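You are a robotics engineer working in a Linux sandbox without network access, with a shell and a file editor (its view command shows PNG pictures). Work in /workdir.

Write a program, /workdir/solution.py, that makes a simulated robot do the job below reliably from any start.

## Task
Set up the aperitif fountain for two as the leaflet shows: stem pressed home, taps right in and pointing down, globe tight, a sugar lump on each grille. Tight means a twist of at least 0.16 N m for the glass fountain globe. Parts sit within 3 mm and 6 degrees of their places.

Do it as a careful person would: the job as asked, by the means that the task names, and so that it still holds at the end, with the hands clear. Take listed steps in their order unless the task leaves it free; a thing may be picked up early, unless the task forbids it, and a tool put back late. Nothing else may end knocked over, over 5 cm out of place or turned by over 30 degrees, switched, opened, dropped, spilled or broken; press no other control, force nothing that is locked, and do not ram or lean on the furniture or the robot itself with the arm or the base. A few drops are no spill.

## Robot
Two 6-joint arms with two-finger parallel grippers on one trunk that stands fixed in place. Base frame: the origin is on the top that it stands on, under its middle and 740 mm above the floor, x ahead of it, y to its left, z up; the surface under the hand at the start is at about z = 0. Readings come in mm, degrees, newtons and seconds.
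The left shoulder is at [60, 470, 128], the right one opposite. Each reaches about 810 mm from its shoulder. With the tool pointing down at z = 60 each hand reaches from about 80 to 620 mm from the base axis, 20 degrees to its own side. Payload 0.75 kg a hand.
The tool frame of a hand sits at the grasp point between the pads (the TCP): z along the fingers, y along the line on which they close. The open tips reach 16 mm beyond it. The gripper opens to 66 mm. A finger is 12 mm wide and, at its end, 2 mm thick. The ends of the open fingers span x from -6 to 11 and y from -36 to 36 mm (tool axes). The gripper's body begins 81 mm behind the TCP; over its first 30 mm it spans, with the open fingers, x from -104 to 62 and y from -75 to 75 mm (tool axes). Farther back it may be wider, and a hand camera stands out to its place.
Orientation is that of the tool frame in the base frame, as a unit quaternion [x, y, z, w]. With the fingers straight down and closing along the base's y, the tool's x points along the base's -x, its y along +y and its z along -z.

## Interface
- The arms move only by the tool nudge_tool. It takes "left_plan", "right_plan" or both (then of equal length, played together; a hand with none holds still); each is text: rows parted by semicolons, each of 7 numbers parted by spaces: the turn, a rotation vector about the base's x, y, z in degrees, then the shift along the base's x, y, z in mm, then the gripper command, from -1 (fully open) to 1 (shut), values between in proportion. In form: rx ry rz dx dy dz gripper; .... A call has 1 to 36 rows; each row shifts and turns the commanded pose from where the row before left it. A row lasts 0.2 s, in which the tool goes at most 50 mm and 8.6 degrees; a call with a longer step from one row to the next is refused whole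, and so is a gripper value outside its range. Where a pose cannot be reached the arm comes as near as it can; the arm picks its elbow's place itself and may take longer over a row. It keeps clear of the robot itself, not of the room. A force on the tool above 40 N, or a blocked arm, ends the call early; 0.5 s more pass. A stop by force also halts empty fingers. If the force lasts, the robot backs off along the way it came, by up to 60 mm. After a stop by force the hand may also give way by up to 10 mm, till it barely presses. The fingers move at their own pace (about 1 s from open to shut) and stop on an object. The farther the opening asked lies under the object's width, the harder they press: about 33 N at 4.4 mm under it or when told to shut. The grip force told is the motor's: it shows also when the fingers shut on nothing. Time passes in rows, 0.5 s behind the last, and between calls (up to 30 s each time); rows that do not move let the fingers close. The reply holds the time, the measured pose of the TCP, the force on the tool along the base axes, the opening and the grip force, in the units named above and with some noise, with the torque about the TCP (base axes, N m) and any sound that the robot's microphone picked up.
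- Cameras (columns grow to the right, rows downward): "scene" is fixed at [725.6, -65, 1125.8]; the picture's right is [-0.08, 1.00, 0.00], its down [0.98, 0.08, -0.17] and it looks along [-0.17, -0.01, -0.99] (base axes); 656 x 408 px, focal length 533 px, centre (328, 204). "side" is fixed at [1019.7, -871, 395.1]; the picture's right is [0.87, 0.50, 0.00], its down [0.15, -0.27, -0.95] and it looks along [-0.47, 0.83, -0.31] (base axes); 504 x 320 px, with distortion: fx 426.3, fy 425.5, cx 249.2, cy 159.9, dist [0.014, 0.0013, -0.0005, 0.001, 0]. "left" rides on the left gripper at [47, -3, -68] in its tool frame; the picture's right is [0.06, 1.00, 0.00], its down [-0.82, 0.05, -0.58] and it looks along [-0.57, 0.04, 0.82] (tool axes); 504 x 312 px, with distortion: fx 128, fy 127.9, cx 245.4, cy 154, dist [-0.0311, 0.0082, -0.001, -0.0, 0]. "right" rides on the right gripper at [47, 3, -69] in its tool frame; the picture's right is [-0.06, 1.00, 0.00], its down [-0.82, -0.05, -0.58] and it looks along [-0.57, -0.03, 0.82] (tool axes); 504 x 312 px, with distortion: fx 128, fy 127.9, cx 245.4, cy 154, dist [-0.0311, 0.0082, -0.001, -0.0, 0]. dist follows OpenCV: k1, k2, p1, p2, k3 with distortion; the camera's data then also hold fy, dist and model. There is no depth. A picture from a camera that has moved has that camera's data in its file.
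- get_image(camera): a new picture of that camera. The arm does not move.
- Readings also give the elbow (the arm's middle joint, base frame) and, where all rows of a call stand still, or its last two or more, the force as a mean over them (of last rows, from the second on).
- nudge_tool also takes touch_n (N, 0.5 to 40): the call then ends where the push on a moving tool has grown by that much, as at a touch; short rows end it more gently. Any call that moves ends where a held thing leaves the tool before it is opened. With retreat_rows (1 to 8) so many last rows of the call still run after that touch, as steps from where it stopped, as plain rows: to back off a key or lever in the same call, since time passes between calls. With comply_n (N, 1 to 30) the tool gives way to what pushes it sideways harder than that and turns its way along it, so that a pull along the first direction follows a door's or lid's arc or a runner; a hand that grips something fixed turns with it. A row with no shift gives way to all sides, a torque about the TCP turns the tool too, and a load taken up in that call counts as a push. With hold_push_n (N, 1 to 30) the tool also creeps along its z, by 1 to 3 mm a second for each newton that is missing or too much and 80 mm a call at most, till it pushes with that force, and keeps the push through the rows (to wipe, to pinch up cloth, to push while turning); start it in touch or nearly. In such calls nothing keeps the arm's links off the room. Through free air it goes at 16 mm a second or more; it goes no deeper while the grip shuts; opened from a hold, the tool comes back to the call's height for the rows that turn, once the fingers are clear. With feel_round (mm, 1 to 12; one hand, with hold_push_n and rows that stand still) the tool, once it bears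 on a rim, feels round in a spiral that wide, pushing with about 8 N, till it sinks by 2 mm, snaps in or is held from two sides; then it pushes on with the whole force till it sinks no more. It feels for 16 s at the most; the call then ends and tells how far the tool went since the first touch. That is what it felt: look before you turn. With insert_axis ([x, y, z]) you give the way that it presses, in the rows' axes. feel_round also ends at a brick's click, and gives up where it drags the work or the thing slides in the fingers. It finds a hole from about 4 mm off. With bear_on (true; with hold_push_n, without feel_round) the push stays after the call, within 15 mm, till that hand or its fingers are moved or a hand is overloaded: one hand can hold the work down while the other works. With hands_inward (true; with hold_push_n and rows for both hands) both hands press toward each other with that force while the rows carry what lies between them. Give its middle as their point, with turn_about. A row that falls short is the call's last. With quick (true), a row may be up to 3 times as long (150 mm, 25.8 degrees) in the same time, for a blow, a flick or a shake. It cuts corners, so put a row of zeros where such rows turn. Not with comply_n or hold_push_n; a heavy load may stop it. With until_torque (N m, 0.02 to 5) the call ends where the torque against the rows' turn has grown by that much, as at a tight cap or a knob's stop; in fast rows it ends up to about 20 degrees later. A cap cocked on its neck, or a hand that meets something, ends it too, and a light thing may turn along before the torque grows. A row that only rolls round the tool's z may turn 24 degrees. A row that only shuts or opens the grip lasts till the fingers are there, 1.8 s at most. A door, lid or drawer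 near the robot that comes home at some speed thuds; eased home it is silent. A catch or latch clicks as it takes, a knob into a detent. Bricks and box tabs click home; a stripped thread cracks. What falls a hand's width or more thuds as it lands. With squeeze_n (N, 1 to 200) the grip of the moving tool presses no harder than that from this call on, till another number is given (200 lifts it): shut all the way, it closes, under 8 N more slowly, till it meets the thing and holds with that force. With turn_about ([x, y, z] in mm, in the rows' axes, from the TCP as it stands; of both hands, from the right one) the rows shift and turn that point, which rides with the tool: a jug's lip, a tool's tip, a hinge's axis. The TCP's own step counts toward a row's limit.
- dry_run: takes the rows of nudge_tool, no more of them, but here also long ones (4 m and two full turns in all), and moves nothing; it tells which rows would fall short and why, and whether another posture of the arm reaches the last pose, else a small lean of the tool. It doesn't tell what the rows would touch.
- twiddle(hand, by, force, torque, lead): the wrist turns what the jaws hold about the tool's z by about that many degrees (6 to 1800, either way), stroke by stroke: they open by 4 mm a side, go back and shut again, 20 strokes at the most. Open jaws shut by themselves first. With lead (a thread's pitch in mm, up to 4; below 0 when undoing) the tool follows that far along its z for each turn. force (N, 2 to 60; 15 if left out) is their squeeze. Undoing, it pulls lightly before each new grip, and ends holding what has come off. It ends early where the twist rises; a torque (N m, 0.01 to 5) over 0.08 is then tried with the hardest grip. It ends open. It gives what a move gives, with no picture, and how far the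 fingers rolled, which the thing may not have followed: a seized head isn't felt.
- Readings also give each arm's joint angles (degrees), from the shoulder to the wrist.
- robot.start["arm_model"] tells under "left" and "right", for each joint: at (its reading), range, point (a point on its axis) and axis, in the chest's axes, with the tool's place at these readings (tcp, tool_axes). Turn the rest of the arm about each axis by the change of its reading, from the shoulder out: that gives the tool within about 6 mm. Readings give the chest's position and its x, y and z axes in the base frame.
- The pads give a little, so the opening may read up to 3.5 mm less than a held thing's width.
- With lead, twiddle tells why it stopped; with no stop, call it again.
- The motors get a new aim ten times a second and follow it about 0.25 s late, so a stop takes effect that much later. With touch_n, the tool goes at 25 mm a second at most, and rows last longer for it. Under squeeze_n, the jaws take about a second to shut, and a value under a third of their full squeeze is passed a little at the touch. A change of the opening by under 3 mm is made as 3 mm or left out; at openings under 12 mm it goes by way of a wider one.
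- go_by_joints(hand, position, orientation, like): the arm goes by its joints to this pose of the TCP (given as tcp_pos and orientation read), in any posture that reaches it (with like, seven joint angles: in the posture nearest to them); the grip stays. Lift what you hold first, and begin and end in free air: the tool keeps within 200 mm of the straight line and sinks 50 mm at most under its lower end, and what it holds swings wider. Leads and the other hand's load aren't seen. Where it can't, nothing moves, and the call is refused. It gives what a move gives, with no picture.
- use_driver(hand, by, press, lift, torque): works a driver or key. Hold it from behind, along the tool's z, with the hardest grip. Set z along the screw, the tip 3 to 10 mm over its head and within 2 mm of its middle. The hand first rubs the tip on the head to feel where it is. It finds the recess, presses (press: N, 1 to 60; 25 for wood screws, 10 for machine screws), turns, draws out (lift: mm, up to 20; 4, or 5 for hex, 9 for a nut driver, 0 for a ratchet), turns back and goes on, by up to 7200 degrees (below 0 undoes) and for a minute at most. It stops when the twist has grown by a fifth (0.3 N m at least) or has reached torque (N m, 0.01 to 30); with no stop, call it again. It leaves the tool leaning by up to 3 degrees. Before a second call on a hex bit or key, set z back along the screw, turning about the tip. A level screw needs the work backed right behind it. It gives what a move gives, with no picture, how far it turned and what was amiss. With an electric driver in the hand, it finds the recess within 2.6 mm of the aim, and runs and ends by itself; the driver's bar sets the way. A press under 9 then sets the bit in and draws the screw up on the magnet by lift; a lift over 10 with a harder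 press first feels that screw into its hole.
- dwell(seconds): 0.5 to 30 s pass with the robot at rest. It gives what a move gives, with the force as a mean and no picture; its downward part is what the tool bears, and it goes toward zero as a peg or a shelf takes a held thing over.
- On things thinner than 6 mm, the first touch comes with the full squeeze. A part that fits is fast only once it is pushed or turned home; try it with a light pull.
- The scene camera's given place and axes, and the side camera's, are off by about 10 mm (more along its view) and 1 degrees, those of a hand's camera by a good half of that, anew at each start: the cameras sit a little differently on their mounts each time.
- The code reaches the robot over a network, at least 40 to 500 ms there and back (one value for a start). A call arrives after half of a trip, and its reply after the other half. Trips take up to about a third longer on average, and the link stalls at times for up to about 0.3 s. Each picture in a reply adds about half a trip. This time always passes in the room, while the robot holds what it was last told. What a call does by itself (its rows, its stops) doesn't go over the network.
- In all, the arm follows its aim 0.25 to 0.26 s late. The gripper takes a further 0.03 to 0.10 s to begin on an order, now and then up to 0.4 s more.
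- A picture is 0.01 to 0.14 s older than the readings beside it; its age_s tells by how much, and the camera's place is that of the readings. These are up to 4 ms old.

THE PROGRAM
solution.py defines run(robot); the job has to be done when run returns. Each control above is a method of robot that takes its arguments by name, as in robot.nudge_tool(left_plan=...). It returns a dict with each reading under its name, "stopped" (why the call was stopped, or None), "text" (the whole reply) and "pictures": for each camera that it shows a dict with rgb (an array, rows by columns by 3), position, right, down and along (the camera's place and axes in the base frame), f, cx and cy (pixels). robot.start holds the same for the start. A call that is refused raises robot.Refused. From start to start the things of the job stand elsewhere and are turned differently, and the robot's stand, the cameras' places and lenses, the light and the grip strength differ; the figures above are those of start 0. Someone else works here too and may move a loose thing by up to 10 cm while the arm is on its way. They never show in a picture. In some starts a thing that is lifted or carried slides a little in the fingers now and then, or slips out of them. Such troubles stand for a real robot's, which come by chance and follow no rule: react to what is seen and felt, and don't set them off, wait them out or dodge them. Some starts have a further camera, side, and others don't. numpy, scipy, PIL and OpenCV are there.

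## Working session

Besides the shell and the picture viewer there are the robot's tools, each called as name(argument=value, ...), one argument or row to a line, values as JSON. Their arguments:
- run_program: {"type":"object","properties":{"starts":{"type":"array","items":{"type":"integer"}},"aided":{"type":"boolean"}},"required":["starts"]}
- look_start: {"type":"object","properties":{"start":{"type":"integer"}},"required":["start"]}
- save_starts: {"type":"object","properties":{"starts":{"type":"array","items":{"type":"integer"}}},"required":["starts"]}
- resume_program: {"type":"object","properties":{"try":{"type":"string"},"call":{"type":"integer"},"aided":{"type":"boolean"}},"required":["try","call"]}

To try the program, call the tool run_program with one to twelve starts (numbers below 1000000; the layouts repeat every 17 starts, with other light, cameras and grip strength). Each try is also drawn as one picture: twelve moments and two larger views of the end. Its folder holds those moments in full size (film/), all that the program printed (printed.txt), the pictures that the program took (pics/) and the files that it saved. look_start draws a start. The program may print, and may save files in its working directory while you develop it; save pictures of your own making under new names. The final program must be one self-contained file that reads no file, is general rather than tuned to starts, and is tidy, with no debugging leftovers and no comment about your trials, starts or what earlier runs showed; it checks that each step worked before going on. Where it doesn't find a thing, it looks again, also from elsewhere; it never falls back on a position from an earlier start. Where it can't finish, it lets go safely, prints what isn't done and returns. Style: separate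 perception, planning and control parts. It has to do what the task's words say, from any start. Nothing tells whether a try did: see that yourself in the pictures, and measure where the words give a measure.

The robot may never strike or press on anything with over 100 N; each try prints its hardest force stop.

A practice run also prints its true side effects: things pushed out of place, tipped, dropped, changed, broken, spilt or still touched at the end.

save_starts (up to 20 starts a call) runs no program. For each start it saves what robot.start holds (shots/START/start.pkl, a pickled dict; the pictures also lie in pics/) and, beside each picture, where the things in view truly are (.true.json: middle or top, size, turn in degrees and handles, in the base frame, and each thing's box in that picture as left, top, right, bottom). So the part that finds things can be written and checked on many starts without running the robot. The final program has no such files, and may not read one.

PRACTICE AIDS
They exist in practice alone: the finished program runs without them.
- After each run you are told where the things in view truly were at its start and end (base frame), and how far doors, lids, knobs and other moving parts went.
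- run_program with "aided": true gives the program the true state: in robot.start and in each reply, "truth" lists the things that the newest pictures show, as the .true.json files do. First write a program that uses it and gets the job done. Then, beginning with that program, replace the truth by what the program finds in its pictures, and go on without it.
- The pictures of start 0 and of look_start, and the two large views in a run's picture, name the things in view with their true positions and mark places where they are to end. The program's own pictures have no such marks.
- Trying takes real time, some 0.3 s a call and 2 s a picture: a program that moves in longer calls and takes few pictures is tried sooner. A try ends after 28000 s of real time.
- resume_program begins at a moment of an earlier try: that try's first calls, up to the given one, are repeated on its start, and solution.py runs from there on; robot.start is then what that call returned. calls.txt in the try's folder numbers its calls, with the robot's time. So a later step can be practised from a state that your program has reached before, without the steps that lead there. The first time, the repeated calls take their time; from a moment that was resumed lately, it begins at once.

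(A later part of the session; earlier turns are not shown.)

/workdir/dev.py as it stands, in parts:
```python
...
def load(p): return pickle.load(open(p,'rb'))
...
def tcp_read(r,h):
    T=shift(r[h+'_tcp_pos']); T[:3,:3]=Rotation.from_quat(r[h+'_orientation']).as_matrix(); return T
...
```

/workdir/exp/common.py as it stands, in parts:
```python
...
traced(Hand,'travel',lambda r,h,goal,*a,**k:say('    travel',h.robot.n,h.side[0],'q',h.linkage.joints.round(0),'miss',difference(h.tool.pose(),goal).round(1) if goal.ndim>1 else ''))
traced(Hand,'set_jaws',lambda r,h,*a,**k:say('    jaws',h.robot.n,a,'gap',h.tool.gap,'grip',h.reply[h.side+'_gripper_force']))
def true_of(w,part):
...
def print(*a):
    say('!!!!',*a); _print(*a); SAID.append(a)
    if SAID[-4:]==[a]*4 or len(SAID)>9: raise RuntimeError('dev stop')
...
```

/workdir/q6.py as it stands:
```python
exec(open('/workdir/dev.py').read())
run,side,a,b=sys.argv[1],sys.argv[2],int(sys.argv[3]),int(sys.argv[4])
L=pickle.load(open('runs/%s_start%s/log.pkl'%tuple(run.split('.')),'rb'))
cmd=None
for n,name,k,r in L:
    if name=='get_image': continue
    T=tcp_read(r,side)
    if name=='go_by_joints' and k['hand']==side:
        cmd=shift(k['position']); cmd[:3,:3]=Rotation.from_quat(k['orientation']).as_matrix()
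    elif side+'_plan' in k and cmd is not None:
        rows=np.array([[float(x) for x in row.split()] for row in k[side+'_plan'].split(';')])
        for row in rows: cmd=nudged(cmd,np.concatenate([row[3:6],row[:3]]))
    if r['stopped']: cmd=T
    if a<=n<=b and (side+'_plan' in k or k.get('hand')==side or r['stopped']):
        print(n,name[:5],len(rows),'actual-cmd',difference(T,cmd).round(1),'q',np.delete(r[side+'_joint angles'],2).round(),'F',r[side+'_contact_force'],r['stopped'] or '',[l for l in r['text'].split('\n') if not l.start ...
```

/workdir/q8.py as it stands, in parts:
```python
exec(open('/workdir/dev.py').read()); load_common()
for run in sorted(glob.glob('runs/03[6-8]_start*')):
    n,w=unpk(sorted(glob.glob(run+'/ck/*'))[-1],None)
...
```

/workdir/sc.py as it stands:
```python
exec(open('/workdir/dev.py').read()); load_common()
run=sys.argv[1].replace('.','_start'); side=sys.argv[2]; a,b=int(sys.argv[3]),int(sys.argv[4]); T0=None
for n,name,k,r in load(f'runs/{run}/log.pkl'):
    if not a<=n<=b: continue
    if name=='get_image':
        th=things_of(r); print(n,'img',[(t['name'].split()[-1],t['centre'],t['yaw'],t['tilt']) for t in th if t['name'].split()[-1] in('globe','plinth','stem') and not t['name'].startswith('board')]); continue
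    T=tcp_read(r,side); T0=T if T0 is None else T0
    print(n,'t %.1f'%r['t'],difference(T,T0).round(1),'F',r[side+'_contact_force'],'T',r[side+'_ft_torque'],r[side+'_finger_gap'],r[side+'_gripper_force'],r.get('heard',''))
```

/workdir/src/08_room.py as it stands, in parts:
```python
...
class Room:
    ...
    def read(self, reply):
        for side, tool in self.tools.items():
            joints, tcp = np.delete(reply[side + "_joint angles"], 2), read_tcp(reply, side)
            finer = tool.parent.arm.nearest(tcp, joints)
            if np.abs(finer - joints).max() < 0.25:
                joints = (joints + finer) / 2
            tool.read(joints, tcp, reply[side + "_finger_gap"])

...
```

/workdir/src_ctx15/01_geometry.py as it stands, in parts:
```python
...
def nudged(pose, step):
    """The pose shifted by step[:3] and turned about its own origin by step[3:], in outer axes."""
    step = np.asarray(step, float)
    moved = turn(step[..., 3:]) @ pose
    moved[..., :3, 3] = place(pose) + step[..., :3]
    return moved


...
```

```bash
cd /workdir && sed -n '/^lifted 1023/,/^put down 1040/p' runs/038_start121/trace.txt | cut -c1-190 | sed 's/  */ /g'; grep -n "globe" runs/038_start121/trace.txt | grep -v look | head -3;  python3 sc.py 038.121 right 1021 1027 | cut -c1-200; python3 zz.py globe 90 038.121:1023 038.121:1026; echo; awk '/^choose lump/{c++} c>=1' runs/038_start122/trace.txt | sed -n '1,/cannot reach/p' | cut -c1-190 | sed 's/  */ /g' | tail -32
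```

```text
lifted 1023 globe [ 0.3 -0.4 -0.1 0.6 0.2 0. ] 0.67 [312.0, -355.0, 96.0] -83.00 0 est [ 311.98 -352.82 97.48] 104.70 0.25
 travel 1025 r q [ 30. 42. 37. 66. 70. 110.] miss [ 3.3 -0.4 0.8 0. -0.4 -0.6]
 look 1026 right board:0.55 board:0.92 plinth:0.76 grille:0.56 stem:0.49 globe:0.27 tap:0.37 tap:0.61 key:0.53 key:0.08 (0.9s)
 REFIT 1026 globe [ 8.2 0.5 16.1 -0.5 26.3 -0.6]
!!!! Trouble: the globe has turned in the fingers.
== checkpoint 1026 recover
 travel 1029 r q [ 23. 17. 100. 4. 106. 6.] miss [-2.7 -0.8 -1.9 -0.1 0.2 0.1]
 look 1030 right board:0.82 globe:0.71 (0.8s)
 glide 1031 r miss [-1.5 -1. 1.5 0.1 -0.2 0.2] push 0.00 F [-0.1 -0.9 -1.8] T [-0.03 -0.02 0.01] gap 53.80 sur [-0.16 0.69 -0.24 -0.11 -0.02 -0.04]
 glide 1032 r miss [-1.7 0.3 0.2 0.1 -0.1 -0.2] push 0.00 F [-1.9 -1.1 -1.9] T [-0.03 0.04 0.03] gap 53.80 sur [-0.18 1.14 -0.65 0.02 0.04 0.06]
 glide 1033 r miss [-0.8 -0.4 0.5 -0. 0. -0.3] push 0.00 F [-0.8 -0.4 -1.9] T [-0.03 0.09 -0.02] gap 53.80 sur [-0.12 1.07 -0.49 -0.36 -0.11 -0.34]
 glide 1034 r miss [-0.7 0.3 0.5 -0.2 -0. 0. ] push 0.00 F [-0.3 -0.7 -1.7] T [-0.02 0.06 -0.01] gap 53.80 sur [ 0.04 0.94 -0.32 -0.18 -0.18 -0.35]
 glide 1035 r miss [-0.6 0.4 1.1 0. -0.1 0.1] push 0.00 F [2.9 1.3 4.1] T [-0.04 -0.02 0.01] gap 53.80 sur [-0.23 1.06 0.21 0.03 -0.21 -0.19]
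 glide 1036 r miss [-0.6 0.2 2.4 0.1 0. 0. ] push 0.00 F [ 5.3 2. 11.6] T [-0.03 0.02 0.02] gap 53.80 sur [-0.23 1.18 0.29 -0.13 -0.45 -0.12]
 glide 1037 r miss [-0.8 0.2 2.5 0.1 0. 0. ] push 1.50 F [ 4.8 2.8 15.3] T [0.06 0.12 0.06] gap 53.80 sur [-0.19 1.18 0.28 -0.36 -0.48 0.16]
 pressed 1037 left 6.74 push 1.50 
 jaws 1039 (62.8,) gap 63.00 grip 0.10
 glide 1040 r miss [-2. -0.4 -1.4 -0.1 0.1 0.2] push 0.00 F [-4. -1.3 -0.7] T [ 0.07 -0.08 0.02] gap 63.00 sur [-0.26 1.06 -0.93 -0.19 0.48 0.17]
put down 1040 [310.0, -352.0, 74.0] -172.00 0 est [ 314.07 -350.77 52.94] -0.06 0.07
8:survey globe True [412.0, -268.0, 60.0] 82.00 0 est [ 408.02 -264.74   59.87] 2.38 0.20
111:  fit 81 globe True 0.58 [412.0, -268.0, 60.0] 82.00 0 est [ 414.61 -268.53   60.52] -4.44 0.19
1052:  fit 953 globe True 0.65 [412.0, -268.0, 60.0] 82.00 0 est [ 412.5  -268.89   60.41] 5.91 0.34
1021 t 2192.8 [ 0.  0.  0. -0.  0.  0.] F [2.0, 2.3, 1.0] T [-0.06, -0.02, -0.04] 54.1 32.6 
1022 t 2194.8 [-0.7 -0.8 44.4 -0.4  0.4 -0. ] F [0.0, -0.6, -6.0] T [0.13, 0.03, 0.05] 54.1 32.8 
1023 img [('plinth', [508.0, -6.0, 19.0], -101.0, 0), ('stem', [508.0, -6.0, 104.0], 79.0, 0), ('globe', [312.0, -355.0, 96.0], -83.0, 0)]
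1024 t 2203.7 [188.5 333.7 225.8  -7.6  -2.8 172.6] F [-6.5, -5.2, -4.9] T [-0.14, 0.02, 0.1] 54.1 32.0 
1025 t 2205.4 [205.4 336.3 218.3  -0.4  -5.4 170.2] F [-6.7, -3.0, -5.5] T [-0.02, -0.03, -0.11] 53.8 31.9 
1026 img [('plinth', [508.0, -6.0, 19.0], -101.0, 0), ('stem', [508.0, -6.0, 104.0], 79.0, 0), ('globe', [511.0, 13.0, 261.0], 85.0, 26)]
1027 t 2207.9 [205.5 336.2 218.7  -0.5  -5.5 170.1] F [-0.6, 0.2, -3.4] T [-0.06, -0.04, 0.0] 53.8 32.3 

 travel 305 r q [ 38. 18. 102. 88. 46. -113.] miss 
 look 306 left board:0.73 plinth:0.72 grille:0.43 grille:0.44 stem:0.48 globe:0.25 glass:0.49 lump:0.67 (1.1s)
 look 307 right board:0.74 plinth:0.72 grille:0.76 grille:0.64 stem:0.54 glass:0.16 glass:0.59 (2.1s)
 measured 307 [373.0, 62.0, 120.0] -38.00 2 est [382.42 62.2 120.07] -38.77 1.57
 settle 307 l 1.1 [ 0.5 -1. 1.8 1.1 1.2 0.6]
 look 308 left board:0.73 plinth:0.73 grille:0.46 grille:0.43 stem:0.52 globe:0.16 glass:0.49 lump:0.70 (1.9s)
 look 309 right board:0.71 plinth:0.71 grille:0.75 grille:0.62 stem:0.57 glass:0.23 glass:0.59 (1.2s)
 measured 309 [373.0, 62.0, 120.0] -38.00 2 est [382.5 62.3 120.03] -38.22 1.65
 settle 314 l 0.5 [ 0.4 0.2 -0.3 0.3 0.1 0.2]
 glide 315 l miss [ 0.3 0.4 0.3 0.2 0.1 -0.1] push 0.00 F [ 4.7 -6.7 0.9] T [0.08 0.1 0. ] gap 17.70 sur [-0.03 -1.18 0.58 0.25 -0.35 -0.1 ]
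 glide 316 l miss [ 0.4 0.2 -0.4 -0. -0.2 -0.1] push 0.00 F [ 5.3 -6.4 0.7] T [0.11 0.11 0. ] gap 17.70 sur [ 0.06 -1.15 0.48 0.22 -0.09 0.34]
 pressed 316 left -0.32 push 0.00 
 look 318 left board:0.77 plinth:0.69 grille:0.31 grille:0.39 stem:0.56 globe:0.36 glass:0.61 glass:0.00 lump:0.68 (1.1s)
 look 319 right board:0.71 plinth:0.69 grille:0.77 grille:0.61 stem:0.56 glass:0.38 glass:0.61 (1.8s)
 measured 319 [374.0, 63.0, 112.0] -39.00 3 est [383.02 63.59 112.76] -38.99 5.57
 settle 324 l 0.3 [-0.1 0. 0.1 -0.6 -0.5 -0.1]
 look 325 left board:0.50 board:0.75 plinth:0.69 grille:0.49 grille:0.41 stem:0.51 glass:0.58 lump:0.56 (2.0s)
 look 326 right board:0.70 plinth:0.67 grille:0.79 grille:0.63 stem:0.57 glass:0.36 glass:0.63 (2.0s)
 REFIT 326 lump [ -2.7 0.3 -3.3 0.7 -10.9 -1.7]
 measured 326 [373.0, 62.0, 111.0] -40.00 2 est [384.51 61.24 113.41] -38.17 11.97
 settle 331 l 1.4 [ 0.4 -1. 1.9 -0.6 -0.3 -0.1]
 look 332 left board:0.56 board:0.69 plinth:0.68 grille:0.41 grille:0.26 stem:0.47 glass:0.56 lump:0.50 (1.6s)
 look 333 right board:0.69 plinth:0.70 grille:0.79 grille:0.57 stem:0.57 glass:0.27 glass:0.59 (1.6s)
 measured 333 [369.0, 65.0, 112.0] -41.00 7 est [380.15 63.9 113. ] -39.18 1.82
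 settle 338 l 1.7 [ 0.3 1.6 2.9 -0.4 -0.7 0.1]
 look 339 left board:0.51 plinth:0.30 grille:0.28 grille:0.15 stem:0.23 globe:0.24 glass:0.27 lump:0.49 (1.2s)
 look 340 right board:0.72 plinth:0.65 grille:0.77 grille:0.54 stem:0.57 glass:0.26 glass:0.57 (1.6s)
 REFIT 340 lump [ -3.7 -0.4 5. 1.2 -10.3 2.4]
 measured 340 [377.0, 58.0, 119.0] -41.00 1 est [385.17 61.62 115.65] -42.10 12.62
 settle 349 l 30.9 [-22.4 22.6 0.6 -3.3 -1.5 0.3]
centred 349 [-30.75 2.79 1.68 -1.56 -3.28 0.27]
!!!! Trouble: the left hand cannot reach that far.
```

View /workdir/v/a.jpg

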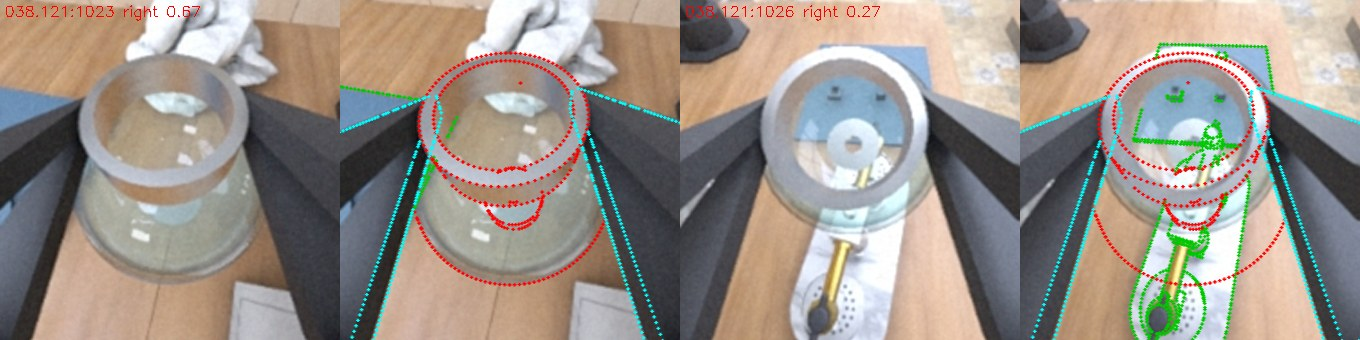

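```bash
cd /workdir && export OMP_NUM_THREADS=1; cat > q9.py <<'E'
exec(open('/workdir/dev.py').read())
import re
for run in sorted(glob.glob('runs/03[6-8]_start*')):
    L={n:(name,k,r) for n,name,k,r in pickle.load(open(run+'/log.pkl','rb'))}
    tr=open(run+'/trace.txt').read().split('\n')
    for i,l in enumerate(tr):
        if l.startswith('lifted') and 'globe' in l:
            n=int(l.split()[1]); side='left' if tr[i-1].split()[2]=='left' else 'right'
            m=re.findall(r'\] (-?[\d.]+) (\d+) est',l)[0]
            j=next(j for j in range(i+1,i+8) if tr[j].startswith('    travel') and tr[j].split()[2]==side[0]); e=int(tr[j].split()[1])
            T=tcp_read(L[n-1][2],side); ups=[T[2,:3]]
            for c in range(n,e+1):
                if side+'_plan' in L[c][1]:
                    for row in L[c][1][side+'_plan'].split(';'):
                        row=np.array(row.split(),float); T=nudged(T,np.concatenate([row[3:6],row[:3]])); ups.append(T[2,:3])
            ups=np.array(ups); ang=np.degrees(np.arctan2(ups[:,0],-ups[:,2]))
            ref=[x for x in tr[j:j+3] if 'REFIT' in x]
            print(run[5:].replace('_start','.'),n,'tilt0',m[1],'grip',L[n-1][2][side+'_gripper_force'],'pitch',ang[::max(1,len(ang)//8)].round(),round(ang[-1]),re.sub(' +',' ',ref[0])[7:] if ref else '')
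E
python3 q9.py | cut -c1-200; python3 q6.py 038.122 left 332 352 | cut -c1-200;  python3 q6.py 038.121 left 366 377 | cut -c1-200; python3 -c "
import pickle;print(pickle.load(open('shots/0/start.pkl','rb'))['arm_model']['left'])"
```

```text
036.102 727 tilt0 54 grip 32.4 pitch [36. 39. 43. 49. 58. 69. 78. 87. 93. 93.] 93 
036.103 732 tilt0 1 grip 27.5 pitch [51. 47. 46. 49. 55. 64. 58. 55. 55.] 55 
036.105 607 tilt0 0 grip 25.5 pitch [62. 64. 65. 65. 64. 64. 63. 62. 62.] 62 
036.106 608 tilt0 75 grip 26.3 pitch [-30. -30. -30. -28. -26. -22. -15. -12. -14.] -15 
036.106 633 tilt0 55 grip 27.1 pitch [32. 26. 21. 24. 38. 59. 80. 91. 98.] 98 
036.107 721 tilt0 58 grip 23.1 pitch [-14. -14. -15. -16. -18. -19. -21. -16. -11. -10.] -10 
036.107 743 tilt0 25 grip 23.4 pitch [ 34.  25.   9.  -9. -22. -27. -16.  47.  59.] 59 
036.107 774 tilt0 0 grip 25.0 pitch [ 72.  55.  17. -19. -29. -16.  26.  62.  71.] 70 777 globe [ 3.8 0.1 9.1 -0.1 16.2 -0.2]
036.107 814 tilt0 0 grip 24.8 pitch [ 72.  51.  15. -14. -21.  -2.  43.  73.  71.] 72 817 globe [ 1.7 0.3 6.7 -0.3 12.3 -0.4]
036.107 844 tilt0 0 grip 24.8 pitch [ 72.  54.  16. -19. -29. -16.  26.  62.  70.] 70 
037.104 592 tilt0 0 grip 32.8 pitch [ 58.  44.  26.  -8. -15.   6.  37.  57.  64.] 64 
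037.108 817 tilt0 53 grip 30.0 pitch [37. 33. 28. 30. 41. 63. 77. 87. 93. 93.] 93 
037.109 602 tilt0 103 grip 27.8 pitch [-14.  -4.  11.  29.  48.  62.  74.  86.  92.] 92 
037.110 685 tilt0 0 grip 32.8 pitch [69. 71. 75. 78. 81. 84. 82. 76. 70. 67.] 68 
037.112 742 tilt0 0 grip 32.2 pitch [63. 60. 56. 53. 52. 54. 59. 62. 62.] 62 
037.115 671 tilt0 1 grip 31.4 pitch [62. 54. 47. 46. 53. 65. 76. 69. 63. 62.] 62 
037.117 596 tilt0 0 grip 31.9 pitch [ 60.  39.  10. -10. -31. -45.   9.  51.  63.] 63 
037.118 701 tilt0 1 grip 32.6 pitch [54. 34.  9. -5. -2. 22. 48. 64. 69.] 69 
038.108 673 tilt0 40 grip 29.1 pitch [ 16.   3. -14. -23. -20.  14.  62.  64.  59.  57.] 58 
038.111 629 tilt0 0 grip 33.1 pitch [60. 49. 37. 32. 35. 47. 59. 61. 63. 64.] 65 
038.113 757 tilt0 65 grip 29.7 pitch [-14. -19. -23. -21.  -8.  19.  41.  51.  55.  56.] 56 
038.114 666 tilt0 0 grip 32.7 pitch [51. 43. 32. 27. 28. 36. 49. 54. 51. 51.] 52 
038.116 656 tilt0 1 grip 32.8 pitch [ 68.  60.  43.  11. -25. -35. -10.  47.  68.] 71 
038.118 732 tilt0 1 grip 33.2 pitch [54. 35. 11. -3. -0. 23. 48. 65. 70.] 70 
038.119 976 tilt0 54 grip 32.6 pitch [36. 39. 43. 49. 58. 69. 79. 87. 93. 93.] 93 
038.120 689 tilt0 0 grip 32.1 pitch [51. 47. 44. 45. 50. 58. 64. 56. 55.] 56 
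038.121 961 tilt0 1 grip 32.8 pitch [ 68.  55.  37.   4. -12.  -2.  29.  56.  72.] 73 964 globe [ 6. 0.1 11.6 -0.1 21.4 -0.1]
038.121 993 tilt0 1 grip 32.6 pitch [68. 49. 24.  9. 13. 31. 56. 70. 74.] 75 
038.121 1023 tilt0 0 grip 32.8 pitch [68. 49. 24.  9. 13. 31. 56. 70. 74.] 74 1026 globe [ 8.2 0.5 16.1 -0.5 26.3 -0.6]
038.121 1054 tilt0 0 grip 32.5 pitch [68. 49. 23. 10. 15. 35. 59. 72. 75.] 75 1057 globe [ 4.4 0.7 10. -0.4 17. -0.7]
038.121 1086 tilt0 1 grip 32.5 pitch [69. 49. 24.  9. 13. 31. 56. 70. 75.] 75 1089 globe [ 3.8 0.2 8.7 -0.2 15.7 -0.3]
038.121 1116 tilt0 1 grip 32.7 pitch [68. 49. 23. 10. 15. 35. 60. 72. 75.] 75 1119 globe [ 5. -0.2 10.6 0.1 18.5 0.3]
038.122 781 tilt0 0 grip 26.3 pitch [62. 65. 71. 73. 73. 71. 69. 67. 64. 61. 62.] 62 
038.123 675 tilt0 113 grip 31.7 pitch [-11.  -2.  13.  30.  50.  70.  81.  93. 105.] 105 
038.124 775 tilt0 103 grip 26.1 pitch [-15.  -7.   6.  24.  45.  63.  76.  85.  91.] 91 
334 nudge 15 actual-cmd [ -2.   -1.3 -10.2   1.3   0.7  -0.4] q [ 51.  59.  15.   1. 124.  13.] F [-2.4, 2.5, 0.1]  []
335 nudge 7 actual-cmd [ 1.  -0.9 -1.2 -0.  -0.4 -0.1] q [ 51.  59.  13.   1. 125.  14.] F [-1.3, 0.5, 6.5]  []
336 nudge 7 actual-cmd [ -0.4   0.1 -21.    2.1   1.4  -0.1] q [ 51.  61.  14.   1. 125.  14.] F [0.8, -0.8, -0.2]  []
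337 nudge 7 actual-cmd [-0.7 -1.1 -9.8  0.9  0.6 -0.1] q [ 51.  59.  13.   1. 125.  14.] F [-1.0, 1.3, -0.4]  []
338 nudge 6 actual-cmd [  0.   -0.1 -11.3   1.2   0.7  -0.1] q [ 51.  60.  13.   1. 125.  14.] F [-1.0, 2.2, 0.7]  []
341 nudge 21 actual-cmd [ -0.8  -1.3 -12.7   1.4   1.1  -0.3] q [ 52.  60.  15.  -1. 126.  18.] F [1.0, -1.7, 0.8]  []
342 nudge 36 actual-cmd [-2.3 -4.5  3.  -0.7 -0.1 -0.7] q [ 52.  51.  31.  -0. 118.  18.] F [5.2, -9.4, 17.3]  []
343 nudge 7 actual-cmd [-2.2 -4.7 -1.8 -0.2  0.3 -0.7] q [ 52.  50.  33.  -0. 117.  18.] F [5.8, -9.1, 15.2]  []
344 nudge 36 actual-cmd [-3.4 -3.3  2.3 -1.5 -0.2 -0.9] q [ 52.  56.  22.  -1. 125.  18.] F [2.2, -5.7, 16.4]  []
345 nudge 23 actual-cmd [-5.5 -2.2  1.4 -0.5  0.3 -0.9] q [ 52.  53.  29.  -1. 125.  18.] F [-5.8, 4.8, 6.9]  []
346 nudge 36 actual-cmd [-5.2 -2.3  4.9 -1.1  0.  -0.8] q [ 52.  55.  24.  -0. 126.  18.] F [-6.3, 5.1, 11.6]  []
347 nudge 24 actual-cmd [-5.2 -3.5  3.7 -1.2  0.1 -1. ] q [ 52.  50.  34.  -0. 121.  18.] F [3.6, -7.5, 19.7]  []
348 nudge 36 actual-cmd [-6.  -1.8  6.5 -1.7 -0.2 -1. ] q [ 52.  55.  25.  -1. 126.  18.] F [-3.0, -0.9, 14.3]  []
349 nudge 21 actual-cmd [-6.1 -2.8  3.7 -1.3  0.2 -1.3] q [ 52.  53.  29.  -1. 124.  18.] F [1.8, -5.7, 19.6]  []
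350 nudge 2 actual-cmd [-3.  -1.5 -7.3 -0.1  0.7 -0.3] q [ 52.  52.  31.  -0. 123.  18.] F [4.5, -6.8, 11.8]  []
351 nudge 2 actual-cmd [-4.  -1.6 -8.8  0.5  0.8 -0.4] q [ 52.  51.  32.  -0. 122.  18.] F [3.0, -7.1, 11.9]  []
367 nudge 6 actual-cmd [ -1.1  -1.9 -19.    0.8   1.5  -0.3] q [ 31.  58.  22.  32.  92. 110.] F [4.0, -3.1, 3.9]  []
368 nudge 5 actual-cmd [  1.2  -0.8 -23.    1.    1.5   0.1] q [ 31.  58.  22.  32.  91. 110.] F [5.8, -2.5, 5.1]  []
369 nudge 5 actual-cmd [ -0.2  -2.  -23.7   1.    1.6  -0.4] q [ 31.  58.  21.  32.  92. 110.] F [5.7, -2.7, 5.6]  []
370 nudge 5 actual-cmd [ -0.5  -2.4 -21.4   1.    1.5  -0.5] q [ 31.  58.  20.  32.  93. 111.] F [3.5, -2.8, 0.6]  []
373 nudge 2 actual-cmd [ -0.3  -1.  -20.2   1.    1.5  -0.2] q [ 31.  58.  21.  32.  92. 110.] F [-4.4, 3.1, -1.9]  []
374 nudge 1 actual-cmd [ -0.2  -1.2 -15.2   0.8   1.   -0.2] q [ 31.  58.  21.  32.  92. 111.] F [1.0, 0.0, 0.6]  []
376 nudge 2 actual-cmd [ -0.   -0.9 -18.9   1.1   1.3  -0.2] q [ 31.  57.  22.  32.  92. 110.] F [-3.6, 2.6, -0.6]  []
{'at': [53.86, 27.07, 0.0, 53.41, -0.06, 100.28, 53.79], 'range': [[-175.0, 175.0], [-104.0, 70.0], [0.0, 0.0], [2.0, 178.0], [-175.0, 175.0], [-105.0, 126.0], [-175.0, 175.0]], 'point': [[60.0, 470.0, -48.0], [60.0, 470.0, 0.0], [60.0, 470.0, 0.0], [171.8, 316.9, 240.1], [288.1, 157.6, 273.2], [346.2, 78.0, 289.7], [345.5, 79.2, 185.0]], 'axis': [[0.0, 0.0, -1.0], [0.8076, 0.5897, 0.0], [0.0, 0.0, 0.0], [0.8076, 0.5897, 0.0], [-0.5816, 0.7965, -0.1655], [0.8075, 0.5898, 0.001], [0.007, -0.0113, 0.9999]], 'slides': [False, False, False, False, False, False, False], 'tcp': [344.9, 80.2, 90.0], 'tool_axes': [[-1.0, 0.0003, 0.0062], [0.0003, 0.9999, 0.0113], [-0.0062, 0.0113, -0.9999]]}
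```

```bash
cd /workdir && ls src && wc -l src/*.py && cat src/02*.py
```

```text
01_geometry.py
02_arm.py
03_shape.py
04_parts.py
04_parts2.py
05_picture.py
06_belief.py
07_search.py
07_search2.py
08_room.py
09_space.py
10_grasp.py
11_hand.py
12_job.py
kin0.py
   137 src/01_geometry.py
    69 src/02_arm.py
   161 src/03_shape.py
   108 src/04_parts.py
   211 src/04_parts2.py
   261 src/05_picture.py
   219 src/06_belief.py
   104 src/07_search.py
    42 src/07_search2.py
   199 src/08_room.py
   135 src/09_space.py
   271 src/10_grasp.py
   221 src/11_hand.py
   676 src/12_job.py
   129 src/kin0.py
  2943 total
class Arm:
    """The six joints of one arm: waist, shoulder, elbow, forearm roll, wrist pitch, wrist roll."""

    def __init__(self, start, hand):
        model = start["arm_model"][hand]
        used = [i for i, axis in enumerate(model["axis"]) if norm(axis) > 0]
        points = np.array(model["point"])[used] + start["chest position"]
        tcp = np.add(model["tcp"], start["chest position"])
        self.hand = hand
        self.sense = np.sign(model["axis"][0][2])
        self.limits = np.array(model["range"])[used]
        self.shoulder = points[1]
        self.upper, self.fore = norm(points[2] - points[1]), norm(points[4] - points[2])
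        self.tool = norm(tcp - points[4])
        self.bend = angle_between(points[2] - points[1], Z) - model["at"][used[1]]

    def links(self, q):
        """The poses of the six links, each on its joint's axis, and of the TCP."""
        q = np.moveaxis(np.asarray(q, float), -1, 0)
        waist = shift(self.shoulder) @ turn(Z, self.sense * q[0])
        upper = waist @ turn(Y, q[1] + self.bend)
        elbow = upper @ shift(Z * self.upper) @ turn(Y, q[2] - self.bend)
        fore = elbow @ shift(Z * self.fore) @ turn(Z, self.sense * q[3])
        wrist = fore @ turn(Y, q[4])
        hand = wrist @ turn(Z, self.sense * q[5])
        return waist, upper, elbow, fore, wrist, hand, hand @ shift(Z * self.tool)

    def tcp(self, q):
        return self.links(q)[-1]

    def joint_twists(self, q):
        """The motion of space for one degree of each joint, as columns."""
        axes = (self.sense * Z, Y, Y, self.sense * Z, Y, self.sense * Z)
        spins = np.array([link[:3, :3] @ axis for link, axis in zip(self.links(q), axes)])
        origins = np.array([place(link) for link in self.links(q)[:6]])
        return np.hstack([np.cross(origins, spins), spins]).T * RAD

    def solve(self, poses):
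        """Both postures (wrist bent down, wrist bent up) for each pose; NaN where there is none."""
        wrist = place(poses) - poses[..., :3, 2] * self.tool - self.shoulder
        span = norm(wrist)
        reached = span < self.upper + self.fore
        slope = angle_between(wrist, Z)

        def corner(near, far):
            return np.arccos(np.clip((near ** 2 + span ** 2 - far ** 2) / (2 * near * span), -1, 1)) / RAD

        waist = heading(wrist)
        shoulder = slope - corner(self.upper, self.fore) - self.bend
        forearm = slope + corner(self.fore, self.upper)
        m = np.swapaxes(turn(Z, waist) @ turn(Y, forearm), -1, -2) @ poses
        postures = []
        for side in (1, -1):
            pitch = side * np.arccos(np.clip(m[..., 2, 2], -1, 1)) / RAD
            roll = np.arctan2(side * m[..., 1, 2], side * m[..., 0, 2]) / RAD
            spin = np.arctan2(side * m[..., 2, 1], -side * m[..., 2, 0]) / RAD
            q = np.stack([self.sense * waist, shoulder, forearm - shoulder,
                          self.sense * roll, pitch, self.sense * spin], -1)
            inside = reached & np.all((q > self.limits[:, 0]) & (q < self.limits[:, 1]), -1)
            postures.append(np.where(inside[..., None], q, np.nan))
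        return np.stack(postures)

    def nearest(self, poses, like):
        """For each pose the posture that is nearest to like."""
        both = self.solve(poses)
        apart = np.nan_to_num(np.abs(both - like).sum(-1), nan=np.inf)
        return np.where((apart[0] <= apart[1])[..., None], both[0], both[1])
```

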